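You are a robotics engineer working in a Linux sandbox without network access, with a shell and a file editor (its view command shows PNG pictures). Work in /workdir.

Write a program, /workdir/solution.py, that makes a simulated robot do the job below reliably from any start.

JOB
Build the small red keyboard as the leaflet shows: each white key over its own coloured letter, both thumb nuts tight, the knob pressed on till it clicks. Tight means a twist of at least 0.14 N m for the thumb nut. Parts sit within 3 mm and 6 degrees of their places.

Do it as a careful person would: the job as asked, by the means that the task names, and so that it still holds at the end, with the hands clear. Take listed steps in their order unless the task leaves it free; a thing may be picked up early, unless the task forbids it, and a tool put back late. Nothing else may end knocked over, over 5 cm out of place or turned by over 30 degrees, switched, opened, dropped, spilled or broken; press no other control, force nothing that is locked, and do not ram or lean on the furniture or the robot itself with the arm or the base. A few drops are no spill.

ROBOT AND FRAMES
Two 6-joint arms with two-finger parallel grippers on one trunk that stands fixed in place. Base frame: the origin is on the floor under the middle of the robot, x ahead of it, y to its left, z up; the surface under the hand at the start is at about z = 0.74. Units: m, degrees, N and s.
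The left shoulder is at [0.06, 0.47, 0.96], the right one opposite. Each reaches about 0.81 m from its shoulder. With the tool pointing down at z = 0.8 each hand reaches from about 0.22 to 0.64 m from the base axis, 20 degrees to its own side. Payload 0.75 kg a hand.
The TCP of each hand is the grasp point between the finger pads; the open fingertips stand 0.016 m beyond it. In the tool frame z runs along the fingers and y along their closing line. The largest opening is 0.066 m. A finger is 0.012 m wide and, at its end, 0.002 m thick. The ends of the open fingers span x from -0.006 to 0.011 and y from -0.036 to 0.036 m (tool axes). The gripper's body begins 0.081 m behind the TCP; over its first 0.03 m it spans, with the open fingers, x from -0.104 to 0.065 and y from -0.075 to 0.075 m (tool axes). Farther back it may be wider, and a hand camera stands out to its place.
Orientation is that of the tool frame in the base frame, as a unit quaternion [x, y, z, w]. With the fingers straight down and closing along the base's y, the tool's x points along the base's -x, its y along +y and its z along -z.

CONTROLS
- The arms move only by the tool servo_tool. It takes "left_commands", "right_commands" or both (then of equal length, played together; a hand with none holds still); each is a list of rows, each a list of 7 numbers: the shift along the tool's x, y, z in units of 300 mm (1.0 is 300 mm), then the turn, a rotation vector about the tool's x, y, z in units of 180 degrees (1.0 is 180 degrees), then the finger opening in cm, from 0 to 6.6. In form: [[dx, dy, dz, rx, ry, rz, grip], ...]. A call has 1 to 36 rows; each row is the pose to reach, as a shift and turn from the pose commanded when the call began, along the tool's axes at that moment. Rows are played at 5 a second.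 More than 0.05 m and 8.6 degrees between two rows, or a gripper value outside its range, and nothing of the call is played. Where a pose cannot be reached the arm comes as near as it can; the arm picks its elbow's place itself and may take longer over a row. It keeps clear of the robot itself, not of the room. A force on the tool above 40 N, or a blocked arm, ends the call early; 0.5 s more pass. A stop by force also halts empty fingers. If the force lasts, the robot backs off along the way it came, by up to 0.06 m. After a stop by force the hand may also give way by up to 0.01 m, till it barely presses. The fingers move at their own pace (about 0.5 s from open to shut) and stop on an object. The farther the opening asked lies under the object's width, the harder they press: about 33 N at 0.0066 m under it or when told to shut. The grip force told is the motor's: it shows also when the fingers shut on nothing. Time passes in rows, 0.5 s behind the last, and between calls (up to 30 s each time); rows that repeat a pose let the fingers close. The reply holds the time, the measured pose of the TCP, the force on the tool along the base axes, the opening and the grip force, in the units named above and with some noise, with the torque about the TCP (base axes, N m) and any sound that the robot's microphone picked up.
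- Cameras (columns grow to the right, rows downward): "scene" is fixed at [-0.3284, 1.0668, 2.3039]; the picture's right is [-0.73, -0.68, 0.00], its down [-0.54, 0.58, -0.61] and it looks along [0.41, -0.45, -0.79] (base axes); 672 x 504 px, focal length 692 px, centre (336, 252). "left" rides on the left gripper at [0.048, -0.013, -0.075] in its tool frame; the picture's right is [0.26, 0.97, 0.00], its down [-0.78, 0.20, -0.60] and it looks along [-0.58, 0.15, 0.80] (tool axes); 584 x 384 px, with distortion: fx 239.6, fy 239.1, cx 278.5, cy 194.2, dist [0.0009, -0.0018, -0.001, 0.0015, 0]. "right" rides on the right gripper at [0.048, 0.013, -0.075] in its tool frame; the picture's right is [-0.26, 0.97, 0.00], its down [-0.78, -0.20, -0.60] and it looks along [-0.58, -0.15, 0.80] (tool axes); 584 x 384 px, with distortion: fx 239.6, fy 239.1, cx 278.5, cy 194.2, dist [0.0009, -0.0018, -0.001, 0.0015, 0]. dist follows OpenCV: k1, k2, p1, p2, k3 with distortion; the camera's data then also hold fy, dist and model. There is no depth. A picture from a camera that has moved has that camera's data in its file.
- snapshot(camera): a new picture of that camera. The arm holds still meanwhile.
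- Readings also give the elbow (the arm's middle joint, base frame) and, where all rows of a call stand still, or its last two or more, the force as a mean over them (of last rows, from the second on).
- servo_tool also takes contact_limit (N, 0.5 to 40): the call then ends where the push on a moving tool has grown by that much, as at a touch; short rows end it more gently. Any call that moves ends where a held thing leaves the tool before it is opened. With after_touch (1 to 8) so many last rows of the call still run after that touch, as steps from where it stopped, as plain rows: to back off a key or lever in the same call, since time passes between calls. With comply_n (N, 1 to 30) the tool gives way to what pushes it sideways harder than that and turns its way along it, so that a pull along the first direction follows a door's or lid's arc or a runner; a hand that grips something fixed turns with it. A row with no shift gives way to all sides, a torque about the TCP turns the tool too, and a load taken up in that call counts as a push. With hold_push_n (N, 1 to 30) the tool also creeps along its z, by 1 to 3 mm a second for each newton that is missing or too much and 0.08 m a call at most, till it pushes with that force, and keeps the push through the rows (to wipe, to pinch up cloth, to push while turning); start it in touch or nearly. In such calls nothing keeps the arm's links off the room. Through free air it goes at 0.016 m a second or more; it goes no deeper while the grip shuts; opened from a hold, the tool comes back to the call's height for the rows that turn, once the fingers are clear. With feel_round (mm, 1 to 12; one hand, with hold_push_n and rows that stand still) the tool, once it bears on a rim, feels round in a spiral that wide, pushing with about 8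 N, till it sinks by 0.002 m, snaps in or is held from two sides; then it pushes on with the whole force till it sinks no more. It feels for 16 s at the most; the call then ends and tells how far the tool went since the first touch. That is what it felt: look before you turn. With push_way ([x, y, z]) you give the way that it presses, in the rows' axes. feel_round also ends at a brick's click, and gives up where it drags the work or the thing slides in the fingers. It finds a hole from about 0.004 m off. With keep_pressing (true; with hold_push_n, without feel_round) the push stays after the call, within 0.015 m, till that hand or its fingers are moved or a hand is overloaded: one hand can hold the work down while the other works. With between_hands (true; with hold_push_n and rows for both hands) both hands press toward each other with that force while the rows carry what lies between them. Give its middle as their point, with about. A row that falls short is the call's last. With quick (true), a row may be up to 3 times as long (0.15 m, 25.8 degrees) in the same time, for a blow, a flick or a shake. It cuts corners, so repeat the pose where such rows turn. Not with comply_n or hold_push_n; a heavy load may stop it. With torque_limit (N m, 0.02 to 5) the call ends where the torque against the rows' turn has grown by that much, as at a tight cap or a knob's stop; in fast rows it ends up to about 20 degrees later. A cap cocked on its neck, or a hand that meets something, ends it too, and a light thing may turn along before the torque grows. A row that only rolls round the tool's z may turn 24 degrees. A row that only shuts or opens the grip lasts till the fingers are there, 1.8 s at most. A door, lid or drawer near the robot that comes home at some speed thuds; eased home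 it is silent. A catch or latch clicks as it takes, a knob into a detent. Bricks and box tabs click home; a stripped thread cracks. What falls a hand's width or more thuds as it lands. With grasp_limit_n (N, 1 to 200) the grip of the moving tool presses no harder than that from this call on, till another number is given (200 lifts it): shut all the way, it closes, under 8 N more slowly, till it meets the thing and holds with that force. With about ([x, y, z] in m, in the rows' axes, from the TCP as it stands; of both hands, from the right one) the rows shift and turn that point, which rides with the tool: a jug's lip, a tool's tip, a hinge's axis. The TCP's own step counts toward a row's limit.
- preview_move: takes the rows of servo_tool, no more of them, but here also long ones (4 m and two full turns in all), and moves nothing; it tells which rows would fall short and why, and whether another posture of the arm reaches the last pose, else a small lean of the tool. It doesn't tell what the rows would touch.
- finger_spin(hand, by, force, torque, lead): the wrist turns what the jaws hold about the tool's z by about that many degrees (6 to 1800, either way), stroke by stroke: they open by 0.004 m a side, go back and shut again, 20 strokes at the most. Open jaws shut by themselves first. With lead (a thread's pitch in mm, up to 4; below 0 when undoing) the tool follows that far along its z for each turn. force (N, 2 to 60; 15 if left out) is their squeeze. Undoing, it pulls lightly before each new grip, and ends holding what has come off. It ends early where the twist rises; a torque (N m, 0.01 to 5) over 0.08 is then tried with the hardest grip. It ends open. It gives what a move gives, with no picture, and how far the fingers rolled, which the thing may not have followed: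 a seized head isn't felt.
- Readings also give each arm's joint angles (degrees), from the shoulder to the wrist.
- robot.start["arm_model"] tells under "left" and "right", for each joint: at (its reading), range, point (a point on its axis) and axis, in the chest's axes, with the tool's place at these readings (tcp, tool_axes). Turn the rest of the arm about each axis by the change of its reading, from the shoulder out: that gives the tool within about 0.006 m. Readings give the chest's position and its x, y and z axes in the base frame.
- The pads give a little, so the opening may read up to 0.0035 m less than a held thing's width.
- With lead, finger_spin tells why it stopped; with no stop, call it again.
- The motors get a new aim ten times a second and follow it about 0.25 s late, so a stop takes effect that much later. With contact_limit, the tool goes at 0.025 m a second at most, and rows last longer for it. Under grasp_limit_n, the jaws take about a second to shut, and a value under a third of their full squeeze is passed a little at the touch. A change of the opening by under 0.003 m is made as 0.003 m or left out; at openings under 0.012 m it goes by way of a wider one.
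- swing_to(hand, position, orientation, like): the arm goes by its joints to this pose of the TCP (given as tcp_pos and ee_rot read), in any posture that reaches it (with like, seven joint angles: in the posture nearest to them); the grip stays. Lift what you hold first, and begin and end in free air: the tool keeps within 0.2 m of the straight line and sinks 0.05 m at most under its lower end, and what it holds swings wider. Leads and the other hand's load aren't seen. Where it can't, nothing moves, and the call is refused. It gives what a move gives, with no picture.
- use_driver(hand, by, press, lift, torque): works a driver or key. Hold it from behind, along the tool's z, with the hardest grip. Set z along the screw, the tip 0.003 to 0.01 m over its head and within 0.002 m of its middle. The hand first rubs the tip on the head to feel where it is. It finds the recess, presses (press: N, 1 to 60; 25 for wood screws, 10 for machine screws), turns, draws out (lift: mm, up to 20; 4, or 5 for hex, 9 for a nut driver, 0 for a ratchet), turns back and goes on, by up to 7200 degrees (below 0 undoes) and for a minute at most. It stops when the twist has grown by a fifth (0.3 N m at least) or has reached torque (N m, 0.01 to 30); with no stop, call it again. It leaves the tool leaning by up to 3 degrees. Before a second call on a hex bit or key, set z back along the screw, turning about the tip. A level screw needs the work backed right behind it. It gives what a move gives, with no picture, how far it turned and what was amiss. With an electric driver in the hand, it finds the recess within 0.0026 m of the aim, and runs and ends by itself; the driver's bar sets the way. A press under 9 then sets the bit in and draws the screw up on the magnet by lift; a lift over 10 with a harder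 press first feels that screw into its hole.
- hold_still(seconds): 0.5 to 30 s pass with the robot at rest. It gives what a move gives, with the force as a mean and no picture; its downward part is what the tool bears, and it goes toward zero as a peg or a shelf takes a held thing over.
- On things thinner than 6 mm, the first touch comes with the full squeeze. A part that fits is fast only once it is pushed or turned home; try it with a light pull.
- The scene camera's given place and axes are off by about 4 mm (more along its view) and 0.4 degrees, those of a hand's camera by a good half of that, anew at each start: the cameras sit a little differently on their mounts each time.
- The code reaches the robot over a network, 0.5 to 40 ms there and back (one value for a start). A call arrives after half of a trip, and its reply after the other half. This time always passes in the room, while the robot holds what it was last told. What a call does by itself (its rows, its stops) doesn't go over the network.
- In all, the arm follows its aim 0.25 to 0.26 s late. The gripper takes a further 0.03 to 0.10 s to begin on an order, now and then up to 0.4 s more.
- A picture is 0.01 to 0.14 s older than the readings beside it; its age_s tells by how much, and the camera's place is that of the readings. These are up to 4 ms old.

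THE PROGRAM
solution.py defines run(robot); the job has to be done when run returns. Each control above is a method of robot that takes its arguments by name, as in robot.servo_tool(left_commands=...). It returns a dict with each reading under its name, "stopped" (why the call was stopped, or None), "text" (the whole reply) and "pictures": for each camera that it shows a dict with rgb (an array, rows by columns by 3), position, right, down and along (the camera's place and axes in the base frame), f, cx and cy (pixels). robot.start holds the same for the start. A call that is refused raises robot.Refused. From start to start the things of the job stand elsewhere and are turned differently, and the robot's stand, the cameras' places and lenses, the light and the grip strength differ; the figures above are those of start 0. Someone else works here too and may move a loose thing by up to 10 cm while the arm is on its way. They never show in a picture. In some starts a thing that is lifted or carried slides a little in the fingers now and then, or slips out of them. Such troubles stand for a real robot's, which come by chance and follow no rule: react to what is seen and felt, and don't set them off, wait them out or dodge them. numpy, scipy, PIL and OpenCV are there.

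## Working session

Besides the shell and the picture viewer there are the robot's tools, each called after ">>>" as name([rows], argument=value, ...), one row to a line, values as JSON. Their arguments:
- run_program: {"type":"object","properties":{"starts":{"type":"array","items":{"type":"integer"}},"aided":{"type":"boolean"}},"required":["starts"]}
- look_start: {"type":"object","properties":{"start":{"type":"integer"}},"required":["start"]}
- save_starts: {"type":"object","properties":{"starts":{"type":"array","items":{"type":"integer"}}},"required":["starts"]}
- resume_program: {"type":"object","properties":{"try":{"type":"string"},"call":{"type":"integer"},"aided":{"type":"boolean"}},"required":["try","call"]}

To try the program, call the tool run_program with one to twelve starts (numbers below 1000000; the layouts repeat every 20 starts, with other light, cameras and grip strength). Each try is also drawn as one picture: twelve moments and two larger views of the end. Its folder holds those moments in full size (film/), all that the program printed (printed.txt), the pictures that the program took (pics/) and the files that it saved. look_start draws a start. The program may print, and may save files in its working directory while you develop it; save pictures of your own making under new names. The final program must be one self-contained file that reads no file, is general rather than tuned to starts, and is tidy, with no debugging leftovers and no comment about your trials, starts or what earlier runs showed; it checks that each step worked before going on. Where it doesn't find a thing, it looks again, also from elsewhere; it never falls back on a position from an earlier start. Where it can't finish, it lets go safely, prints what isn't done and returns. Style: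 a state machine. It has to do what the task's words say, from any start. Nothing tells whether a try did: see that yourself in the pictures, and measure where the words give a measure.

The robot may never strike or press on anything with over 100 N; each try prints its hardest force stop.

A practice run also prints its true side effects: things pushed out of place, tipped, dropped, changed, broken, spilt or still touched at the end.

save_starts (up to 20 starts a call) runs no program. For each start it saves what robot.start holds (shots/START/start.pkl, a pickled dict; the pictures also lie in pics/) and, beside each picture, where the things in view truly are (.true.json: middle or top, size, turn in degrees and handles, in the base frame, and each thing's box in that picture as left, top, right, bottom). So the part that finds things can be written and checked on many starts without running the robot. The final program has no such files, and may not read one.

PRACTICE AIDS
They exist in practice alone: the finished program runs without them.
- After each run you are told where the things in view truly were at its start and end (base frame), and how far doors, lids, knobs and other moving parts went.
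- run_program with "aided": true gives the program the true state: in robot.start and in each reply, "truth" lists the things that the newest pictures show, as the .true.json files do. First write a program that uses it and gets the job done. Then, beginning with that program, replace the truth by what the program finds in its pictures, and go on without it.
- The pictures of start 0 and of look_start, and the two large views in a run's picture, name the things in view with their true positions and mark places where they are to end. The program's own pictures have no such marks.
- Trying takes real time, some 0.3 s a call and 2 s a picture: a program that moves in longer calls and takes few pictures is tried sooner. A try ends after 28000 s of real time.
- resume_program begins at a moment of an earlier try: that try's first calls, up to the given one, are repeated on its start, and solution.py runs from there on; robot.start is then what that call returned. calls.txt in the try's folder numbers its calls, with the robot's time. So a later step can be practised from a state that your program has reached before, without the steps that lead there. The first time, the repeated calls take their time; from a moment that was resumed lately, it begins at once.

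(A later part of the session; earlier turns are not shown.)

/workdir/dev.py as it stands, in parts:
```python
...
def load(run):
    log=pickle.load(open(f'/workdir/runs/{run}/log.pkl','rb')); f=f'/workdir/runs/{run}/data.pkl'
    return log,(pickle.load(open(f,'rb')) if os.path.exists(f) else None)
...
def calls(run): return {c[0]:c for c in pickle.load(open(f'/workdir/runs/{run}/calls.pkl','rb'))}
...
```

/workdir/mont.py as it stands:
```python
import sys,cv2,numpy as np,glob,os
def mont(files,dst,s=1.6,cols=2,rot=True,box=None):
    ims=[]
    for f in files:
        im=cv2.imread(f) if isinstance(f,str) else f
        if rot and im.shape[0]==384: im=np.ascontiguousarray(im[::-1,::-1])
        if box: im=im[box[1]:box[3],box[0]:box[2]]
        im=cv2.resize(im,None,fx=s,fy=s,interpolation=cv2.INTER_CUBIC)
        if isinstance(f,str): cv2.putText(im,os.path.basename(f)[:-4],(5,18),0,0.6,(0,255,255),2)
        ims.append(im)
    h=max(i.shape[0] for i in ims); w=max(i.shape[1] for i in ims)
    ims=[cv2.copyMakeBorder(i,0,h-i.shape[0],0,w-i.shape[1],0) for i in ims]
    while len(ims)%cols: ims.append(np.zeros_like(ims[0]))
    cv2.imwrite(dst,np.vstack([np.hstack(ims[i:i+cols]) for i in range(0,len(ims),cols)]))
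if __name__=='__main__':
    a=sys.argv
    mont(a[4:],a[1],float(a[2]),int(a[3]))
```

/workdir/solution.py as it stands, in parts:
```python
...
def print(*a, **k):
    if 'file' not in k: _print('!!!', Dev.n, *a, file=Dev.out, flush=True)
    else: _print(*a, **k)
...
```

```bash
cd /workdir; for s in 0 2; do echo "=== $s"; awk '/CHOOSE left thumb/{f=1} f' runs/026_start$s/dev.txt | grep -v "^    stock\|RECOVER" | cut -c1-170 | head -90; done
```

```text
=== 0
128 CHOOSE left thumb nut
    plan nut [557.3  45.7 753.2] tilt 0 left cost 7.1 tips [ 0.  -2.   4.5] pitch 30 open 30 rest [378.1  92.9 746. ] tilt 0
128 INSPECT
    [131] seen 0.84/30 [-1.6 -0.9 -0.2 -0.1  0.3 -0.3]
    plan nut [555.8  44.8 753. ] tilt 0 left cost 7.0 tips [ 0.  -2.   4.5] pitch 30 open 30 rest [378.1  92.4 746. ] tilt 0
131 PICK
    [136] hover 0.85/31 [ 0.6 -0.7  0.6 -0.   0.  -0. ]
    settle 10 calls 0.63
    gap 21.7 at [-0.7 -0.3  0.3  0.2 -0.3 -0.2]
149 SET_DOWN
    [155] see_load 0.78/30 [-0.1  0.1  0.6 -0.9  0.2 -0.1]
159 CHOOSE left thumb nut
    plan nut [378.1  92.4 752.5] tilt 0 left cost 0.0 tips [0. 0. 4.] pitch 0 open 36 
159 INSPECT
    [165] seen 0.77/36 [ 2.8 -0.7  0.8 -0.1  0.   0.2]
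    plan nut [375.6  93.8 753.3] tilt 0 left cost 0.0 tips [0. 0. 4.] pitch 0 open 36 
165 PICK
    [169] hover 0.71/38 [-0.1 -0.6  0.3  0.1  0.   0. ]
    settle 1 calls 0.43
    gap 21.4 at [ 0.3 -0.2  0.8 -0.   0.3  0.2]
173 ALIGN
    [179] see_load 0.81/33 [-0.   0.6 -0.   1.1  0.1  0. ]
    [179] follow_case 0.75/454 [-0.1  0.5  1.   0.  -0.  -0. ]
    settle 6 calls 0.44
185 SCREW
    stroke (285.0, 8, 12, 0.08) turned 284 False tips [-0.2 -0.1  7. ]
191 RUN_DOWN
    [198] round_nut 0.73/85 [-0.1 -0.8 -2.6 -0.3 -0.1 -0. ]
    off seat [0.8 2.9]
    settle 6 calls 0.07
    nut height 2.9
    stroke (285.0, 8, 12, 0.08) turned 284 False tips [ 0.1 -0.8  5. ]
    stroke (285.0, 8, 12, 0.08) turned 285 False tips [ 1.7 -0.4  4.1]
    stroke (285.0, 8, 12, 0.08) turned 285 False tips [1.6 0.2 3.8]
    stroke (285.0, 8, 12, 0.08) turned 284 False tips [-0.4 -0.5  3.2]
    stroke (285.0, 8, 12, 0.08) turned 284 False tips [0.3 0.  2.8]
    stroke (285.0, 8, 12, 0.08) turned 284 False tips [-0.5 -0.5  2. ]
      [251]  stopped in row 19 (left hand): the held thing left the tool; the commanded pose is now the measured one
    stroke (285.0, 8, 12, 0.08) turned 284 True tips [-2.   5.3  3.9]
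    off seat [0.8 2.9]
253 TIGHTEN
    [260] round_nut 0.29/48 [ 0.7  1.1 -0.7 -0.2  0.2 -0. ]
!!! 260 tighten: the nut is not on its stud
261 CHOOSE left thumb nut
    plan nut [460.1 380.7 798.7] tilt 0 left cost 0.0 tips [0. 0. 4.] pitch 0 open 36 
261 INSPECT
    [264] seen 0.80/38 [ 4.  -3.3 -3.1  6.4  2.5 -0.2]
    plan nut [455.9 376.7 795.6] tilt 7 left cost 0.1 tips [0. 0. 4.] pitch 0 open 36 
264 PICK
    [268] hover 0.77/39 [ 0.1 -0.8  0.8 -0.6 -0.   0. ]
    settle 2 calls 0.73
    gap 21.6 at [ 0.1 -0.2 -0.6  0.5 -0.  -0.4]
273 ALIGN
    [279] see_load 0.80/31 [-0.   0.4 -4.2  5.1  0.2  0. ]
    [279] follow_case 0.33/450 [ 1.8 -0.8  3.2 -0.   0.   1.2]
      [281] thud stopped in row 12 (left hand): the held thing left the tool; the commanded pose is now the measured one
!!! 281 align: the part has slipped from the fingers
283 SEARCH
    forgot []
292 CHOOSE left thumb nut
    plan nut [377.8  38.9 753.3] tilt 0 left cost 0.0 tips [0. 0. 4.] pitch 0 open 36 
292 INSPECT
    [296] seen 0.77/36 [ 0.  -0.1  0.5  0.  -0.   0. ]
    plan nut [377.8  38.7 753.8] tilt 0 left cost 0.0 tips [0. 0. 4.] pitch 0 open 36 
296 PICK
    [300] hover 0.73/38 [-0.  -0.7  0.   0.  -0.1 -0. ]
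    settle 1 calls 0.50
    gap 21.6 at [-1.5 -0.6 -1.   0.1 -0.1  0.1]
      [304]  stopped in row 5 (left hand): the held thing left the tool; the commanded pose is now the measured one
!!! 304 pick: the part has slipped from the fingers
306 SEARCH
    forgot []
    forgot []
356 CHOOSE left thumb nut
    plan nut [378.3  36.6 752.9] tilt 0 left cost 0.0 tips [0. 0. 4.] pitch 0 open 36 
356 INSPECT
    [363] seen 0.76/36 [-1.2 -1.1  1.   0.   0.1  0.2]
    plan nut [377.1  35.5 753.8] tilt 0 left cost 0.0 tips [0. 0. 4.] pitch 0 open 36 
363 PICK
    [367] hover 0.74/38 [ 0.  -0.5  0.1  0.1  0.1  0. ]
    settle 2 calls 0.73
    gap 21.6 at [ 0.4 -1.7  1.   0.3  0.3  0.1]
372 ALIGN
    [378] see_load 0.78/34 [-0.1  1.  -0.2  1.   0.4  0. ]
    [378] follow_case 0.29/471 [-0.3 -1.6 -1.1 -0.  -0.   0.1]
!!! 383 align: the case was not where it had been
383 ALIGN
    [388] see_load 0.74/35 [0.1 0.4 0.  0.4 0.  0. ]
    [388] follow_case 0.76/475 [-0.2  0.2  0.6 -0.1 -0.  -0. ]
    settle 5 calls 0.58
=== 2
126 CHOOSE left thumb nut
    plan nut [364.   14.1 753.1] tilt 0 left cost 0.0 tips [0. 0. 4.] pitch 0 open 36 
126 INSPECT
    [130] seen 0.80/37 [-0.7 -1.5  1.3  0.1 -0.   0.1]
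    plan nut [363.3  12.6 754.3] tilt 0 left cost 0.0 tips [0. 0. 4.] pitch 0 open 36 
130 PICK
    [134] hover 0.76/38 [-0.3 -0.6 -0.   0.1 -0.   0. ]
    settle 1 calls 0.16
    gap 21.4 at [-0.7 -1.3  0.   0.2 -0.2  0.2]
138 ALIGN
    [144] see_load 0.83/32 [ 0.1  0.6 -3.6 -1.9  0.3  0. ]
    [144] follow_case 0.76/453 [ 0.   0.1  0.4 -0.1 -0.   0.1]
    settle 2 calls 0.44
146 SCREW
    stroke (285.0, 8, 12, 0.08) turned 285 False tips [ 0.3  0.7 11.4]
152 RUN_DOWN
    [159] round_nut 0.77/83 [ 0.1  0.  -1.1 -0.2 -0.1 -0. ]
    off seat [0.1 4.4]
    settle 1 calls 0.28
    nut height 4.4
    stroke (285.0, 8, 12, 0.08) turned 285 False tips [-0.9  0.7  5.5]
    stroke (285.0, 8, 12, 0.08) turned 284 False tips [0.6 1.8 5.4]
    stroke (285.0, 8, 12, 0.08) turned 284 False tips [-0.  -0.5  4.8]
    stroke (285.0, 8, 12, 0.08) turned 284 False tips [ 0.  -0.6  4.7]
    stroke (285.0, 8, 12, 0.08) turned 285 False tips [-0.2 -0.5  4.5]
    stroke (285.0, 8, 12, 0.08) turned 284 False tips [0.  0.3 4. ]
    stroke (285.0, 8, 12, 0.08) turned 284 False tips [-2.5  5.1  4.8]
!!! 212 run_down: the nut is not between the fingers
214 RUN_DOWN
    [224] round_nut 0.32/42 [-1.2 -1.3  1.  -0.1 -0.  -0. ]
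!!! 224 run_down: the nut is not on its stud
225 CHOOSE left thumb nut
    plan nut [462.2 334.5 800.9] tilt 0 left cost 0.0 tips [0. 0. 4.] pitch 0 open 36 
225 INSPECT
    [228] seen 0.00/37 [-6.8  0.5 -0.1  0.3  0.2 -0.1]
    [231] seen 0.00/72 [ 6.9  5.3 -1.9  0.2  0.1 -0.7]
231 SEARCH
    forgot []
240 CHOOSE left thumb nut
    plan nut [ 359.2 -192.8  753.6] tilt 0 right cost 3.6 tips [0. 0. 4.] pitch 0 open 36 rest [364. -10. 746.] tilt 0
240 INSPECT
    [243] seen 0.77/36 [ 0.4 -0.2  0.4 -0.  -0.3 -0. ]
    plan nut [ 359.5 -193.   754. ] tilt 0 right cost 3.6 tips [0. 0. 4.] pitch 0 open 36 rest [364. -10. 746.] tilt 0
243 PICK
    [247] hover 0.74/38 [-0.  -0.8  0.6  0.  -0.1 -0. ]
    settle 1 calls 0.58
    gap 21.5 at [ 1.  -0.5  0.7  0.   0.2 -0.2]
251 SET_DOWN
    [257] see_load 0.83/34 [-0.1  0.4 -0.9  0.2 -0.2  0. ]
261 CHOOSE left thumb nut
    plan nut [364.  -10.  752.5] tilt 0 left cost 0.0 tips [0. 0. 4.] pitch 0 open 36 
261 INSPECT
    [267] seen 0.82/36 [1.5 0.  1.3 0.1 0.  0.1]
    plan nut [364.  -11.6 753.8] tilt 0 left cost 0.0 tips [0. 0. 4.] pitch 0 open 36 
267 PICK
    [272] hover 0.76/38 [-0.2 -0.7  0.1  0.1 -0.   0. ]
    settle 2 calls 0.26
!!! 275 pick: the fingers do not get down beside the part
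276 CHOOSE left thumb nut
    plan nut [363.7 -11.  753.9] tilt 0 left cost 0.5 tips [0. 0. 4.] pitch 0 open 30 
276 INSPECT
    [280] seen 0.81/36 [ 0.3  0.4 -0.2 -0.2  0.  -0.1]
    plan nut [363.8 -11.5 753.8] tilt 0 left cost 0.5 tips [0. 0. 4.] pitch 0 open 30 
280 PICK
    [284] hover 0.79/38 [-0.2 -0.5 -0.   0.1 -0.   0. ]
    settle 1 calls 0.09
    gap 21.8 at [ 0.4 -0.9  1.6  0.2  0.4  0.4]
288 ALIGN
    [295] see_load 0.80/35 [0.1 0.3 0.6 1.2 0.5 0. ]
    [295] follow_case 0.18/478 [-2.1 -0.5  2.1 -0.   0.   1.5]
!!! 299 align: the case was not where it had been
299 ALIGN
    [304] see_load 0.74/35 [-0.1  0.1 -0.   0.3  0.4  0. ]
    [304] follow_case 0.76/452 [-0.2  0.3  0.1 -0.1 -0.   0. ]
    settle 3 calls 0.48
307 SCREW
      [310]  stopped in row 13 (left hand): the torque grew by the amount asked; the commanded pose is now the measured one
    stroke (285.0, 8, 12, 0.08) turned 92 True tips [17.7 -3.5 15. ]
312 RUN_DOWN
    [323] round_nut 0.73/80 [-0.1 -0.5 -5.3 -0.1  0.1 -0. ]
    off seat [0.5 0.2]
    settle 3 calls 0.18
    nut height 0.2
      [330]  stopped in row 9 (left hand): the torque grew by the amount asked; the commanded pose is now the measured one
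    stroke (285.0, 8, 12, 0.08) turned 61 True tips [ 8.5 -8.7  5.2]
    off seat [0.5 0.2]
332 TIGHTEN
    [339] round_nut 0.33/50 [-1.5  1.1  2.1 -0.1 -0.1  0. ]
!!! 339 tighten: the nut is not on its stud
340 CHOOSE left thumb nut
```

```bash
cd /workdir; export OMP_NUM_THREADS=1 OPENBLAS_NUM_THREADS=1; cat > t_c.py <<'E'
from dev import *
# t_c.py RUN a b : calls in short
run=sys.argv[1]; C=calls(run); a,b=int(sys.argv[2]),int(sys.argv[3]); side=sys.argv[4] if len(sys.argv)>4 else 'left'
for n in range(a,b+1):
    _,st,name,kw,r,*_=C[n]
    if name=='snapshot':
        print(n,'snap',[(t['name'][:9],np.round(np.array(t['centre'])*1000).astype(int).tolist(),t['yaw'],t['tilt']) for t in r.get('truth',[]) if 'piano' not in t['name'] and abs(t['centre'][1]-.27)<.2]); continue
    rows=kw.get(side+'_commands',[[0]*7]); o={k[:6]:v for k,v in kw.items() if 'commands' not in k}
    print(n,st[:5],len(rows),'rz %.0f g%.0f'%(rows[-1][5]*180,rows[-1][6]*10),o,(np.array(r[side+'_tcp_pos'])*1000).round(1),'F',r[side+'_ft_force'],'T',r[side+'_wrist_torque'][2],'gap %.1f'%(r[side+'_finger_gap']*1000),r[side+'_grip_force'],'j5',r[side+'_joint angles'][6],(r['stopped'] or '')[:40],r.get('heard',''))
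E
python t_c.py 026_start0 222 260 | cut -c1-210; python t_c.py 026_start2 200 213| cut -c1-210; grep -l "nut" runs/0[12]*/solution.py | head -0; ls -d runs/0[12]*
```

```text
222 run_d 19 rz 142 g0 {'torque': 0.08} [459.6 380.2 811. ] F [0.4, -2.2, -0.6] T 0.02 gap 22.4 10.0 j5 -17.5  
223 run_d 19 rz 142 g0 {'torque': 0.08} [460.1 380.  810.9] F [-1.3, -0.3, 0.4] T 0.05 gap 22.4 9.9 j5 -159.7  
224 run_d 2 rz -0 g0 {} [460.1 380.  810.9] F [-1.9, 0.2, 0.0] T 0.02 gap 22.4 10.1 j5 -159.7  
225 run_d 3 rz 0 g33 {} [461.2 378.8 810.7] F [4.6, -1.7, -0.3] T 0.03 gap 33.5 0.1 j5 -160.1  
226 run_d 8 rz -143 g33 {} [460.6 379.4 810.5] F [3.9, -0.3, -0.4] T -0.04 gap 33.5 0.0 j5 -17.6  
227 run_d 8 rz -143 g33 {} [459.8 379.7 810.5] F [-1.2, -0.5, -0.5] T -0.07 gap 33.5 0.0 j5 124.6  
228 run_d 3 rz 0 g0 {'grasp_': 12} [460.  380.1 810.5] F [-2.6, 0.8, -1.0] T -0.02 gap 21.8 9.5 j5 125.2  
229 run_d 19 rz 142 g0 {'torque': 0.08} [460.  380.  810.3] F [2.0, -0.7, -0.1] T 0.19 gap 21.8 9.8 j5 -16.7  
230 run_d 19 rz 142 g0 {'torque': 0.08} [459.8 380.  810.1] F [-2.9, -0.1, 0.0] T 0.17 gap 21.8 9.5 j5 -158.8  
231 run_d 2 rz -1 g0 {} [459.9 380.1 810. ] F [3.9, -1.6, 0.5] T 0.01 gap 21.8 10.1 j5 -159.2  
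232 run_d 3 rz 0 g33 {} [460.4 380.9 810.1] F [2.0, 0.0, -0.2] T -0.04 gap 32.8 0.0 j5 -159.2  
233 run_d 8 rz -142 g33 {} [460.1 380.4 810.1] F [1.2, -0.1, -1.0] T -0.06 gap 32.8 0.0 j5 -17.0  
234 run_d 8 rz -142 g33 {} [460.2 380.2 809.8] F [1.2, 0.0, -0.3] T -0.07 gap 32.8 0.1 j5 124.6  
235 run_d 3 rz 0 g0 {'grasp_': 12} [459.9 380.3 809.8] F [-1.4, 0.7, -0.4] T 0.02 gap 22.4 10.1 j5 125.2  
236 run_d 19 rz 142 g0 {'torque': 0.08} [459.9 380.3 809.6] F [0.9, -1.2, 0.3] T 0.18 gap 22.4 9.7 j5 -16.7  
237 run_d 19 rz 142 g0 {'torque': 0.08} [459.7 380.3 809.5] F [0.9, -1.7, -0.1] T 0.17 gap 22.4 9.2 j5 -159.4  
238 run_d 2 rz -0 g0 {} [459.8 380.3 809.5] F [-3.4, 0.8, 0.5] T 0.03 gap 22.4 9.6 j5 -159.5  
239 run_d 3 rz 0 g33 {} [460.8 380.2 809.8] F [3.5, -1.0, -1.2] T -0.06 gap 33.5 0.0 j5 -159.6  
240 run_d 8 rz -142 g33 {} [460.9 380.1 809.7] F [3.9, -0.1, 0.0] T -0.03 gap 33.5 0.0 j5 -17.3  
241 run_d 8 rz -142 g33 {} [460.  380.3 809.4] F [1.6, 0.5, -1.2] T -0.12 gap 33.5 0.1 j5 124.8  
242 run_d 3 rz 0 g0 {'grasp_': 12} [459.8 380.4 809.4] F [-1.6, 0.4, -0.2] T 0.08 gap 21.8 10.0 j5 124.8  
243 run_d 19 rz 142 g0 {'torque': 0.08} [459.9 380.3 809.2] F [2.1, -1.1, -0.8] T 0.14 gap 21.8 9.4 j5 -16.7  
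244 run_d 19 rz 142 g0 {'torque': 0.08} [459.8 380.3 809.1] F [1.7, -0.8, 0.7] T 0.15 gap 21.8 9.6 j5 -159.1  
245 run_d 2 rz -1 g0 {} [459.9 380.4 809. ] F [4.9, -1.5, 1.6] T 0.03 gap 21.8 9.9 j5 -159.5  
246 run_d 3 rz 0 g33 {} [460.4 381.1 808.9] F [3.6, 0.0, 0.0] T -0.04 gap 32.8 0.0 j5 -159.5  
247 run_d 8 rz -142 g33 {} [460.3 380.8 808.8] F [0.9, -0.3, -1.1] T -0.09 gap 32.8 0.1 j5 -17.4  
248 run_d 8 rz -142 g33 {} [460.2 380.1 809.1] F [2.0, 0.4, -0.8] T -0.14 gap 32.8 0.0 j5 124.8  
249 run_d 3 rz 0 g0 {'grasp_': 12} [459.8 380.  809. ] F [3.3, -1.6, 1.1] T -0.05 gap 22.4 9.7 j5 125.3  
250 run_d 19 rz 142 g0 {'torque': 0.08} [459.3 380.3 808.7] F [1.4, -0.4, 0.2] T 0.14 gap 22.4 9.9 j5 -16.4  
251 run_d 19 rz 142 g0 {'torque': 0.08} [465.5 381.8 810.7] F [-0.8, -1.0, -1.5] T 0.03 gap 0.0 0.5 j5 -159.7 stopped in row 19 (left hand): the held  
252 run_d 2 rz 0 g0 {} [465.5 381.8 810.8] F [-1.6, 0.7, -0.5] T 0.03 gap 0.0 0.4 j5 -159.7  
253 run_d 3 rz 0 g11 {} [465.9 382.3 810.8] F [3.6, 0.0, 0.3] T -0.02 gap 11.1 0.1 j5 -159.7  
254 tight 6 rz -105 g11 {} [468.7 393.3 811. ] F [0.5, 4.8, 0.3] T -0.11 gap 10.4 0.0 j5 -55.4  
255 tight 1 rz 0 g0 {'second': 0.5} [468.7 393.3 811.1] F [0.2, 4.8, -0.3] T -0.09 gap 10.4 0.1 j5 -55.1  
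256 snap [('small key', [412, 274, 770], -90.0, 0), ('key rail', [449, 274, 783], 90.0, 0), ('thumb nut', [450, 382, 797], 98.0, 0)]
257 tight 5 rz -90 g11 {} [468.1 395.7 810.9] F [0.0, 6.0, 0.7] T -0.11 gap 10.5 0.0 j5 35.0  
258 tight 5 rz -90 g11 {} [467.  398.6 810.6] F [0.3, 6.8, 2.3] T -0.25 gap 11.1 0.0 j5 124.7  
259 tight 1 rz 0 g0 {'second': 0.5} [466.9 398.6 810.6] F [0.7, 6.6, 1.6] T -0.22 gap 10.9 0.0 j5 124.8  
260 snap [('small key', [415, 269, 770], -92.0, 0), ('key rail', [451, 269, 783], 88.0, 0), ('thumb nut', [455, 376, 797], 96.0, 0)]
200 run_d 19 rz 142 g0 {'torque': 0.08} [467.5 335.4 810.1] F [0.4, -1.5, -0.3] T 0.12 gap 22.3 10.4 j5 -159.6  
201 run_d 2 rz -1 g0 {} [467.5 335.4 810.1] F [-0.7, 0.2, 0.4] T 0.13 gap 22.3 10.8 j5 -159.7  
202 run_d 3 rz 0 g33 {} [467.1 335.4 810.1] F [-5.1, 1.4, 0.4] T -0.01 gap 33.4 0.0 j5 -159.7  
203 run_d 8 rz -142 g33 {} [467.2 334.6 810.1] F [-2.2, 0.3, -0.4] T -0.14 gap 33.4 0.2 j5 -18.3  
204 run_d 8 rz -142 g33 {} [468.  334.6 810.3] F [-1.0, 1.0, -0.1] T -0.09 gap 33.4 0.0 j5 124.4  
205 run_d 3 rz 0 g0 {'grasp_': 12} [467.5 334.8 810.1] F [1.9, -1.3, 4.4] T 0.07 gap 21.8 10.4 j5 124.9  
206 run_d 19 rz 142 g0 {'torque': 0.08} [466.4 335.6 809.9] F [0.0, 0.7, 0.3] T 0.19 gap 21.8 10.3 j5 -17.5  
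207 run_d 19 rz 142 g0 {'torque': 0.08} [472.  338.2 810.8] F [0.4, 0.0, -0.2] T 0.21 gap 11.2 10.5 j5 -159.5  
208 run_d 2 rz -1 g0 {} [472.1 338.2 810.8] F [-4.9, 1.5, -0.3] T 0.01 gap 11.0 10.7 j5 -159.7  
209 run_d 3 rz 0 g22 {} [471.7 338.3 810.9] F [-6.7, 0.6, 0.6] T 0.01 gap 22.1 0.1 j5 -159.8  
210 run_d 8 rz -142 g22 {} [474.5 358.  811.2] F [-0.8, 8.0, 8.1] T -0.3 gap 21.1 0.0 j5 -17.8  
211 run_d 8 rz -142 g22 {} [472.  338.8 810.8] F [-2.4, 0.6, 0.4] T -0.11 gap 22.1 0.0 j5 124.4  
212 run_d 3 rz 0 g0 {'grasp_': 12} [472.2 340.  810.8] F [-2.2, 1.7, -0.3] T 0.04 gap 0.0 0.5 j5 125.0  
213 recov 3 rz 0 g10 {} [472.1 339.8 810.9] F [-5.4, 1.6, -0.1] T -0.01 gap 10.0 0.1 j5 125.3  
runs/014_start10
runs/015_start10
runs/016_start10
runs/017_start10
runs/018_start10
runs/019_start10
runs/020_start10
runs/021_start10
runs/022_start0
runs/022_start1
runs/022_start2
runs/022_start3
runs/022_start4
runs/022_start5
runs/022_start6
runs/022_start7
runs/022_start8
runs/022_start9
runs/023_start0
runs/023_start1
runs/023_start2
runs/023_start3
runs/023_start4
runs/023_start5
runs/023_start6
runs/023_start7
runs/023_start8
runs/023_start9
runs/024_start10
runs/024_start11
runs/024_start12
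runs/024_start13
runs/024_start14
runs/024_start15
runs/024_start16
runs/024_start17
runs/024_start18
runs/024_start19
runs/024_start8
runs/024_start9
runs/025_start10
runs/025_start11
runs/026_start0
runs/026_start1
runs/026_start2
runs/026_start3
runs/026_start4
runs/026_start5
runs/026_start6
runs/026_start7
```

```bash
cd /workdir; cat x_nut4.py | cut -c1-220; for r in runs/02[0-3]*; do echo == $r; tail -32 $r/printed.txt | cut -c1-200; done | head -120
```

```text
def main(robot):
    S = restore(robot, '019_start10/state_160.pkl'); B = S['B']; B.robot = robot; L, R = B.arms; L.read(robot.start); held, seat = S['held'], S['seat']
    guides = apply(held, [(0, 0, 0)])
    goal = lambda h, yaw=90 + 115: B.case @ shift(*seat[:2, 3], h) @ turn(Z, yaw) @ inverse(held)
    p = L.look(); RAIL = shift(0, PIN_ROW, DECK); BUILT = Body(CASE.pieces + [q.moved(RAIL) for q in BODIES['rail'].pieces[:1]])
    fs = [fit([p], BUILT, B.case @ shift(x, y), stiffness([3, 3, .3], [.05, .05, 1.5]), [(BODIES['nut'], B.case @ seat)], 4) for x in (-2, 0, 2) for y in (-2, 0, 2)]
    f = max(fs, key=lambda f: f.score); print(np.array([f.score for f in fs]), tw(inverse(B.case) @ f.pose)); B.case = shift(*f.pose[:2, 3], 740) @ turn(Z, heading(f.pose[:3, 0]))
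    def yaw(): return [t['yaw'] for t in robot.snapshot(camera='left')['truth'] if 'nut' in t['name']]
    def still():
        r = robot.servo_tool(left_commands=[[0.0] * 6 + [L.opening / 10]] * 8); return r['left_wrist_torque'][2]
    for lim, h in ((0.12, 15), (0.14, 15), (0.17, 15), (0.2, 15), (0.23, 15), (0.26, 15), (0.2, 19), (0.23, 19), (0.14, 15), (0.17, 15)):
        L.settle(goal(DECK + h), guides, .7); L.relax(); L.grip(0, grasp_limit_n=200); j = L.joints[5]
        ok = L.roll(24, 1.5, torque_limit=lim)
        print(lim, h, 'turned %.1f' % np.degrees(j - L.joints[5]), (L.reply['stopped'] or '')[:18], L.reading('wrist_torque')[2], ok and [still(), still()], L.reading('grip_force'), end=' ')
        L.relax(); L.grip(33); print(yaw())
    for lim in (0.2, 0.3):
        L.settle(goal(DECK + 15), guides, .7); L.relax()
        r = robot.finger_spin(hand='left', by=60, force=15, torque=lim, lead=0.8); L.read(r); L.aim = L.joints; print(r['text'].split('chest axes')[1][60:], yaw())
== runs/020_start10
0.12 15 turned 23.5  0.1 [0.14, 0.08] 22.8 [-176.0]
0.14 15 turned 23.6  0.14 [0.13, 0.14] 23.2 [159.0]
0.17 15 turned 23.6  0.06 [0.07, 0.05] 23.0 [135.0]
0.2 15 turned 23.2  0.15 [0.11, 0.13] 22.9 [112.0]
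0.23 15 turned 23.5  0.14 [0.16, 0.17] 23.0 [90.0]
0.26 15 turned 23.7  0.13 [0.14, 0.17] 22.3 [66.0]
0.2 19 turned 23.5  0.11 [0.13, 0.11] 23.4 [42.0]
0.23 19 turned 23.6  0.06 [0.07, 0.02] 23.5 [18.0]
0.2 12 turned 23.3  0.12 [0.1, 0.09] 23.4 [13.0]
Traceback (most recent call last):
  File "solution.py", line 921, in run
    try: main(rec)
         ~~~~^^^^^
  File "solution.py", line 901, in main
    L.settle(goal(DECK + h), guides, .7); L.relax(); L.grip(0, grasp_limit_n=200); j = L.joints[5]
    ~~~~~~~~^^^^^^^^^^^^^^^^^^^^^^^^^^^^
  File "solution.py", line 717, in settle
    raise Trouble('the hand does not come to rest where it should')
<run_path>.Trouble: the hand does not come to rest where it should

calls 99 real 156 cpu 1
== runs/021_start10
[0.47 0.53 0.26 0.47 0.54 0.56 0.48 0.73 0.35] [ 1.08 -1.16  0.64 -0.14 -0.   -0.72]
0.12 15 turned 2.0 stopped in row 3 ( -0.15 False 22.5 [67.0]
0.14 15 turned 2.3 stopped in row 3 ( -0.09 False 23.1 [65.0]
0.17 15 turned 23.2  0.23 [0.09, 0.1] 22.8 [62.0]
0.2 15 turned 3.1 stopped in row 4 ( -0.16 False 23.4 [60.0]
0.23 15 turned 5.6 stopped in row 6 ( -0.14 False 23.3 [59.0]
0.26 15 turned 23.0  0.2 [0.26, 0.19] 22.7 [57.0]
0.2 19 turned 5.2 stopped in row 6 ( 0.0 False 23.0 [56.0]
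0.23 19 turned 23.2  0.12 [0.15, 0.14] 23.4 [54.0]
0.14 15 turned 7.1 stopped in row 6 ( -0.01 False 23.0 [54.0]
0.17 15 turned 7.3 stopped in row 7 ( -0.16 False 22.8 [54.0]
, 1.0]]
fingers rolled: 12.0
strokes: 3
stopped: the arm has no room for the strokes [54.0]
s rolled: 60.0
strokes: 1 [50.0]
calls 95 real 172 cpu 1
== runs/022_start0
cal left 0.80 465 0.0 1
cal left 0.82 527 1.0 2
cal left 0.80 504 1.3 3
cal left 0.80 425 1.4 4
cal left 0.81 567 1.8 5
cal left 0.78 498 1.6 6
cal left 0.79 523 3.3 7
cal left 0.78 591 3.3 8
cal left 0.78 507 6.4 9
cal left 0.82 597 6.9 10
cal right 0.71 308 6.9 11
cal right 0.74 365 6.9 12
cal right 0.65 275 6.9 13
cal right 0.70 297 6.9 14
[array([ 0.2 , -0.13,  0.11, -0.4 , -0.14, -2.68]), array([ 0.06, -0.19, -0.14,  0.52,  0.2 , -3.79])] [418.01 273.66 739.99] -93.1103072392256
saved at call 57
calls 57 real 109 cpu 18
== runs/022_start1
cal left 0.79 389 0.2 1
cal left 0.82 517 0.7 2
cal left 0.80 509 0.8 3
cal left 0.80 418 1.3 4
cal left 0.82 567 1.7 5
cal left 0.81 489 2.2 6
cal left 0.81 520 3.8 7
cal left 0.78 550 4.0 8
cal left 0.78 505 4.1 9
cal left 0.81 610 4.0 10
cal right 0.72 367 4.0 11
cal right 0.73 386 4.0 12
cal right None None 12
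cal right 0.76 259 4.0 13
[array([ 2.12, -0.15,  0.45, -3.02,  0.06,  2.74]), array([-0.91,  0.03, -0.42,  2.17,  3.4 ,  1.46])] [365.58 274.45 739.73] -97.41386844594741
saved at call 57
calls 57 real 113 cpu 19
== runs/022_start2
cal left 0.81 471 0.1 1
cal left 0.82 536 1.2 2
cal left 0.80 503 1.1 3
cal left 0.80 460 1.2 4
cal left 0.83 545 1.3 5
cal left 0.78 473 1.4 6
cal left 0.81 488 1.5 7
cal left 0.78 580 1.9 8
cal left 0.79 550 1.9 9
cal left 0.80 583 3.0 10
cal right 0.75 272 3.0 11
cal right 0.75 358 3.0 12
cal right 0.75 284 3.0 13
cal right 0.69 236 3.0 14
[array([ 0.11,  0.2 , -0.31,  0.84,  1.63,  0.58]), array([-1.28,  0.02,  0.17,  3.05,  2.2 ,  2.61])] [433.3  223.13 740.15] -85.73494677461099
saved at call 58
calls 58 real 119 cpu 21
== runs/022_start3
cal left 0.80 424 0.1 1
cal left 0.82 520 1.0 2
cal left 0.81 510 1.0 3
cal left 0.81 454 1.2 4
cal left 0.82 566 1.7 5
cal left 0.77 472 1.8 6
cal left 0.81 523 2.6 7
cal left 0.79 601 2.8 8
cal left 0.79 521 3.1 9
cal left 0.80 623 3.2 10
cal right 0.73 293 3.2 11
cal right 0.75 392 3.2 12
cal right None None 12
cal right 0.73 246 3.2 13
[array([-1.74, -0.28,  0.44,  2.05,  2.05,  2.9 ]), array([-0.52, -0.12, -0.15,  3.96, -0.86,  1.4 ])] [372.04 230.92 739.95] -89.84381481210117
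saved at call 58
calls 58 real 113 cpu 19
== runs/022_start4
cal left 0.74 250 0.2 1
cal left 0.81 536 1.3 2
cal left 0.80 510 1.5 3
cal left 0.81 469 1.6 4
cal left 0.83 562 1.5 5
cal left 0.78 466 1.7 6
```

```bash
cd /workdir; export OMP_NUM_THREADS=1 OPENBLAS_NUM_THREADS=1; python - <<'E'
from dev import *
for run in ('019_start10','020_start10','021_start10'):
    log=pickle.load(open(f'runs/{run}/log.pkl','rb')); print(run,len(log))
    for i,(name,kw,r) in enumerate(log):
        if name=='snapshot' and (run!='019_start10' or i>100):
            print('  ',i,[(t['name'][:9],np.round(np.array(t['centre'])*1000).astype(int).tolist(),t['yaw']) for t in r.get('truth',[]) if 'case' in t['name'] or ('nut' in t['name'] and t['centre'][2]>.78)])
E
```

```text
019_start10 127
   114 [('small key', [406, 284, 770], -86.0), ('thumb nut', [435, 394, 797], 53.0)]
   122 [('small key', [405, 284, 770], -86.0), ('thumb nut', [435, 394, 797], 53.0)]
020_start10 100
   12 [('small key', [407, 280, 770], -87.0), ('thumb nut', [439, 389, 800], -176.0)]
   21 [('small key', [406, 280, 770], -87.0), ('thumb nut', [437, 390, 800], 159.0)]
   30 [('small key', [406, 281, 770], -87.0), ('thumb nut', [437, 390, 800], 135.0)]
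   39 [('small key', [406, 281, 770], -87.0), ('thumb nut', [436, 391, 800], 112.0)]
   48 [('small key', [405, 282, 770], -87.0), ('thumb nut', [435, 392, 800], 90.0)]
   58 [('small key', [406, 282, 770], -87.0), ('thumb nut', [436, 392, 800], 66.0)]
   67 [('small key', [406, 282, 770], -87.0), ('thumb nut', [436, 392, 800], 42.0)]
   76 [('small key', [406, 282, 770], -87.0), ('thumb nut', [436, 392, 800], 18.0)]
   85 [('small key', [406, 282, 770], -87.0), ('thumb nut', [436, 392, 800], 13.0)]
021_start10 96
   1 [('small key', [406, 284, 770], -86.0), ('thumb nut', [436, 394, 797], 69.0)]
   8 [('small key', [406, 284, 770], -87.0), ('thumb nut', [436, 394, 797], 67.0)]
   16 [('small key', [406, 284, 770], -86.0), ('thumb nut', [436, 394, 797], 65.0)]
   26 [('small key', [406, 284, 770], -86.0), ('thumb nut', [436, 395, 797], 62.0)]
   33 [('small key', [406, 284, 770], -86.0), ('thumb nut', [435, 395, 797], 60.0)]
   40 [('small key', [405, 284, 770], -86.0), ('thumb nut', [435, 394, 797], 59.0)]
   50 [('small key', [406, 285, 770], -86.0), ('thumb nut', [435, 395, 797], 57.0)]
   57 [('small key', [406, 285, 770], -86.0), ('thumb nut', [435, 395, 797], 56.0)]
   68 [('small key', [406, 285, 770], -86.0), ('thumb nut', [435, 395, 797], 54.0)]
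   76 [('small key', [405, 284, 770], -86.0), ('thumb nut', [435, 395, 797], 54.0)]
   83 [('small key', [405, 284, 770], -86.0), ('thumb nut', [435, 395, 797], 54.0)]
   88 [('small key', [405, 284, 770], -86.0), ('thumb nut', [434, 395, 797], 54.0)]
   95 [('small key', [405, 284, 770], -86.0), ('thumb nut', [435, 395, 797], 50.0)]
```

```bash
cd /workdir; for s in 3 4 5 6; do echo "=== $s"; awk '/CHOOSE rail/{f=1} f' runs/026_start$s/dev.txt | grep -v "^    stock\|RECOVER\|INSPECT\|PICK\|settle\|forgot" | cut -c1-130 | head -44; done
```

```text
=== 3
97 CHOOSE rail
    plan rail [280.1 539.3 752. ] tilt 0 left cost 0.8 tips [ 0.  23.5  5. ] pitch 0 open 36 
    [100] seen 0.76/209 [ 0.4  0.1 -0.4  0.2 -1.1  0. ]
    plan rail [280.4 539.4 751.7] tilt 1 left cost 5.8 tips [  0.  -23.5   6.5] pitch 15 open 36 rest [291.7 509.7 746. ] tilt 0
    [104] hover 0.00/136 [-3.8 -3.4  0.7 -0.1 -0.1  2.6]
105 SEARCH
114 CHOOSE rail
    plan rail [303.2 558.5 753.2] tilt 1 left cost 0.8 tips [ 0.  23.5  5. ] pitch 0 open 36 
    [117] seen 0.74/208 [ 0.1  0.6 -1.2  0.3  0.6  0. ]
    plan rail [303.3 559.  752. ] tilt 1 left cost 0.8 tips [ 0.  23.5  5. ] pitch 0 open 36 
    [121] hover 0.68/191 [-0.1  0.4  0.4 -0.  -0.  -0. ]
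    gap 20.9 at [ 0.6  0.3  1.  -0.1  0.3 -0.4]
128 ALIGN
    [137] see_load 0.78/151 [ 0.4  1.1 -0.7 -0.6 -1.2 -0.6]
    [137] follow_case 0.84/394 [ 0.2 -0.2  0.2 -0.  -0.   0. ]
140 INSERT
    [144] see_load 0.81/145 [ 0.   0.   0.1 -0.   0.2  0.1]
    off seat [0.6 1.1]
146 CHECK
    [150] follow_case 0.80/301 [-0.3  0.4  0.2  0.  -0.  -0. ]
    [150] check 0.63/184 [ 0.4 -0.1  0.2 -0.3 -0.4  0. ]
    off seat [0.5 0.8]
150 CHOOSE left thumb nut
    plan nut [326.7   5.7 753.1] tilt 0 left cost 0.0 tips [0. 0. 4.] pitch 0 open 36 
    [153] seen 0.80/37 [   4.4    0.4   -1.2   21.1    5.5 -133.9]
    plan nut [329.6   4.9 751.6] tilt 17 left cost 0.5 tips [0. 0. 4.] pitch 0 open 36 
    [158] hover 0.61/39 [-0.3  3.1 -0.4  0.1 -0.   0. ]
    gap 21.8 at [ 0.9 -0.6  0.3  0.3  0.1 -0.2]
167 ALIGN
    [174] see_load 0.64/38 [-0.6 -2.1  2.2  1.7 -0.1  0.1]
    [174] see_load 0.43/33 [ 0.9 -2.4  0.7 -1.5  0.4 -0.6]
    [174] see_load 0.39/34 [ 0.2  3.7 -2.6  2.8 -0.3  0.1]
    [174] see_load 0.42/33 [-0.  -2.9 -1.   0.7 -0.1  0.1]
    [174] see_load 0.41/35 [ 0.6  0.2 -2.2  0.3 -0.6 -0.2]
    [174] see_load 0.37/36 [ 0.3  0.5 -1.7  0.8  0.1 -0.1]
    [174] see_load 0.39/36 [ 0.7  5.   1.   0.1 -0.4 -0.4]
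    [174] see_load 0.40/36 [ 0.7  1.1  5.   4.8  0.5 -0.2]
    [174] see_load 0.48/33 [-0.4  2.8  0.8 -1.8 -0.3  0. ]
    [174] see_load 0.50/35 [ 0.  -1.   2.5 -3.6 -0.5 -0.2]
    [174] see_load 0.66/34 [-0.7 -2.7  8.8 -3.9  0.8 -0.2]
    [174] see_load 0.66/32 [-0.4 -3.9  8.7  1.4 -0.4  0.2]
    [174] see_load 0.42/29 [ 0.  -3.1 -3.6 -4.9  0.1 -0.1]
    [174] see_load 0.44/35 [ 0.2  2.1  2.2  1.1 -0.2 -0.1]
    [174] see_load 0.64/35 [-0.8 -9.8  7.5  1.6 -0.4  0.3]
=== 4
96 CHOOSE rail
    plan rail [336.1 539.2 751.7] tilt 1 left cost 0.8 tips [ 0.  23.5  5. ] pitch 0 open 36 
    [99] seen 0.77/218 [ 0.3 -0.2 -0.2 -0.2  0.2 -0.1]
    plan rail [336.5 539.  751.5] tilt 0 left cost 0.8 tips [ 0.  23.5  5. ] pitch 0 open 36 
    [103] hover 0.79/133 [-0.1 -0.4 -0.2 -0.2 -0.   0.2]
    gap 20.9 at [ 0.2 -0.4 -0.4  0.   0.1 -0. ]
110 ALIGN
    [118] see_load 0.78/150 [-0.2 -0.3  1.   0.1 -0.9  0.1]
    [118] follow_case 0.84/404 [-0.2  0.  -0.2  0.  -0.  -0.1]
121 INSERT
    [125] see_load 0.82/147 [ 0.3  1.7 -0.5 -0.9 -0.2 -0.3]
    off seat [2.1 2.4]
127 CHECK
    [131] follow_case 0.82/286 [-0.  -0.   0.2  0.  -0.  -0.1]
    [131] check 0.62/176 [ 0.5  0.1 -0.2  0.5  0.1  0.2]
    off seat [0.9 1.1]
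131 CHOOSE left thumb nut
    plan nut [376.5  -8.3 753. ] tilt 0 left cost 0.1 tips [0. 0. 4.] pitch 0 open 36 
    [134] seen 0.78/36 [ 0.3 -0.7  0.2 -0.1 -0.2 -0.3]
    plan nut [376.8  -9.  753.3] tilt 0 left cost 0.1 tips [0. 0. 4.] pitch 0 open 36 
    [138] hover 0.76/38 [ 0.2 -0.2  0.2  0.1 -0.1 -0. ]
    gap 21.2 at [ 1.9  0.2  1.  -0.1  0.3  0.2]
143 ALIGN
    [149] see_load 0.82/35 [ 0.4 -0.8 -0.4  0.6  0.2 -0. ]
    [149] follow_case 0.75/458 [-0.1  0.   0.2 -0.1 -0.   0.1]
152 SCREW
    stroke (285.0, 8, 12, 0.08) turned 285 False tips [ 3.   0.1 10.5]
158 RUN_DOWN
    [165] round_nut 0.32/87 [-2.7  1.3 -0.4  0.1 -0.7  0. ]
!!! 165 run_down: the nut is not on its stud
166 CHOOSE left thumb nut
    plan nut [473.1 346.2 801.8] tilt 0 left cost 0.0 tips [0. 0. 4.] pitch 0 open 36 
    [169] seen 0.05/31 [   7.5    2.    10.  -110.    41.9  100.8]
    [172] seen 0.00/72 [-7.4 -0.4  0.   0.1 -0.   0.2]
172 SEARCH
181 CHOOSE left thumb nut
    plan nut [ 392.2 -106.   753. ] tilt 0 right cost 3.4 tips [0. 0. 4.] pitch 0 open 36 rest [374.   0. 746.] tilt 0
    [185] seen 0.82/36 [-0.1  0.1  1.1  0.1 -0.1 -0. ]
    plan nut [ 392.1 -105.9  754.1] tilt 0 right cost 3.4 tips [0. 0. 4.] pitch 0 open 36 rest [374.   0. 746.] tilt 0
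    [189] hover 0.83/38 [-0.2 -0.2  0.3  0.1  0.1  0. ]
    gap 21.6 at [-0.8  0.5 -0.3 -0.2 -0.2 -0.1]
193 SET_DOWN
    [198] see_load 0.82/33 [ 0.2  0.5 -0.3 -0.3 -0.  -0. ]
202 CHOOSE left thumb nut
=== 5
113 CHOOSE rail
    plan rail [343.5 422.  750.7] tilt 1 left cost 0.8 tips [ 0.  23.5  5. ] pitch 0 open 36 
    [116] seen 0.76/204 [ 0.5 -0.2  0.1 -0.3 -1.1 -0. ]
    plan rail [343.9 421.8 750.8] tilt 0 left cost 0.7 tips [ 0.  23.5  5. ] pitch 0 open 36 
    [120] hover 0.69/132 [-0.4 -0.7 -0.1 -0.2  0.1  0. ]
    gap 20.9 at [ 0.7 -0.   0.2  0.1  0.1 -0.1]
126 ALIGN
    [131] see_load 0.77/110 [-0.4 -0.4 -0.8  0.2 -0.6 -0.2]
    [131] follow_case 0.85/360 [-0.3 -0.5 -0.4  0.  -0.1  0.1]
140 INSERT
    [144] see_load 0.82/102 [ 0.1 -1.   0.1 -0.3 -0.5 -0. ]
    off seat [1.8 2.3]
146 CHECK
    [150] follow_case 0.80/293 [ 0.2  0.3 -0.3 -0.  -0.  -0.2]
    [150] check 0.64/162 [-0.1 -0.1 -2.8 -0.8 -0.3 -0. ]
    off seat [0.1 4.3]
    [153] follow_case 0.82/472 [-0.2  0.4  0.4 -0.1 -0.   0. ]
    [153] check 0.71/280 [-0.3 -0.2 -3.3 -0.8 -0.5 -0.1]
    off seat [0.5 4.9]
!!! 153 check: the part does not sit in its seat
153 CHOOSE rail
    plan rail [467.6 144.1 779.7] tilt 1 left cost 1.2 tips [ 0.  23.5  5. ] pitch 0 open 36 
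    [156] seen 0.46/155 [-0.2 -1.  -0.1  0.6  1.   0.1]
    [159] seen 0.42/327 [-0.1 -1.   0.   0.7  0.4  0.2]
    plan rail [467.6 143.  779.8] tilt 0 left cost 0.6 tips [ 0.  23.5  5. ] pitch 0 open 36 
    [164] hover 0.39/165 [-0.9 -0.4  1.5  0.1  0.2 -0.1]
    gap 20.9 at [-0.9 -0.2 -0.1  0.1 -0.  -0. ]
169 ALIGN
    [174] see_load 0.74/149 [-0.4  0.8  0.1 -0.2 -0.1 -0.1]
    [174] follow_case 0.84/355 [-0.  -0.9 -0.4 -0.  -0.1  0.1]
178 INSERT
    [182] see_load 0.82/143 [ 0.   1.3  0.1 -0.3 -0.2 -0.1]
    off seat [0.8 1.3]
184 CHECK
    [188] follow_case 0.82/290 [ 0.2  0.4 -0.4 -0.  -0.  -0.1]
    [188] check 0.62/164 [-0.1 -0.1 -3.  -0.7 -0.4 -0.1]
    off seat [0.3 4.3]
    [191] follow_case 0.82/470 [-0.   0.4  0.4 -0.1 -0.   0. ]
    [191] check 0.70/284 [-0.4 -0.1 -3.6 -0.6 -0.6 -0.1]
    off seat [0.5 4.7]
!!! 191 check: the part does not sit in its seat
191 CHOOSE rail
    plan rail [467.5 144.  779.5] tilt 1 left cost 1.2 tips [ 0.  23.5  5. ] pitch 0 open 36 
    [194] seen 0.45/155 [-0.3 -0.7 -0.2  0.3  1.1  0.1]
=== 6
97 CHOOSE rail
    plan rail [299.4 569.6 751.9] tilt 0 left cost 0.7 tips [ 0.  23.5  5. ] pitch 0 open 36 
    [100] seen 0.78/211 [ 0.1 -0.6 -0.3  0.2 -0.3  0.1]
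    plan rail [299.5 569.  751.6] tilt 0 left cost 0.7 tips [ 0.  23.5  5. ] pitch 0 open 36 
    [104] hover 0.78/195 [-0.1  0.   0.9  0.2 -0.8 -0. ]
    gap 21.1 at [ 0.2  0.2  0.2  0.1  0.1 -0.1]
109 ALIGN
    [118] see_load 0.79/145 [-0.3 -0.6  0.5  0.3 -1.2  0. ]
    [118] follow_case 0.85/392 [-0.  -0.   0.8  0.  -0.1 -0.1]
122 INSERT
    [126] see_load 0.80/132 [ 0.1 -1.  -0.2  0.2 -0.1  0.1]
    off seat [0.8 0.4]
128 CHECK
    [132] follow_case 0.82/308 [ 0.2  0.1  0.8 -0.  -0.  -0.1]
    [132] check 0.61/174 [0.6 0.  0.6 0.7 0.1 0.2]
    off seat [0.9 2. ]
132 CHOOSE left thumb nut
    plan nut [322.9 102.1 752.4] tilt 0 left cost 0.0 tips [0. 0. 4.] pitch 0 open 36 
    [135] seen 0.80/36 [-0.9  0.8  0.5 -0.1 -0.2  0.2]
    plan nut [322.  102.9 752.9] tilt 0 left cost 0.0 tips [0. 0. 4.] pitch 0 open 36 
    [139] hover 0.75/39 [ 0.1 -0.   0.5  0.1  0.1  0. ]
    gap 21.6 at [-1.5 -0.8 -0.1  0.1 -0.  -0.1]
144 ALIGN
    [150] see_load 0.83/35 [0.4 0.  0.7 0.3 0.1 0. ]
    [150] follow_case 0.74/406 [-0.2  0.5  1.3 -0.1 -0.   0.1]
152 SCREW
    stroke (285.0, 8, 12, 0.08) turned 284 False tips [-0.2 -2.1  8.1]
158 RUN_DOWN
    [165] round_nut 0.74/87 [-0.1 -0.6 -1.4 -0.1 -0.2 -0. ]
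    off seat [0.6 4.1]
    nut height 4.1
    stroke (285.0, 8, 12, 0.08) turned 285 False tips [-0.5 -0.3  4.6]
    stroke (285.0, 8, 12, 0.08) turned 284 False tips [-0.7  0.   4.1]
    stroke (285.0, 8, 12, 0.08) turned 285 False tips [-0.4 -0.   3.6]
    stroke (285.0, 8, 12, 0.08) turned 284 False tips [-0.4 -0.6  3.4]
    stroke (285.0, 8, 12, 0.08) turned 284 False tips [-0.6 -0.3  3.4]
    stroke (285.0, 8, 12, 0.08) turned 284 False tips [-1.  -0.2  3. ]
      [215]  stopped in row 2 (left hand): the held thing left the tool; the commanded pose is now the measured one
!!! 215 run_down: the left arm was stopped: stopped in row 2 (left hand): the held thing left the tool; the commanded pose is now 
217 RUN_DOWN
    [229] round_nut 0.39/45 [ 2.1 -1.5 -0.3  0.4  0.2  0. ]
!!! 229 run_down: the nut is not on its stud
230 CHOOSE left thumb nut
    plan nut [434.2 376.3 801.4] tilt 0 left cost 0.0 tips [0. 0. 4.] pitch 0 open 36 
```

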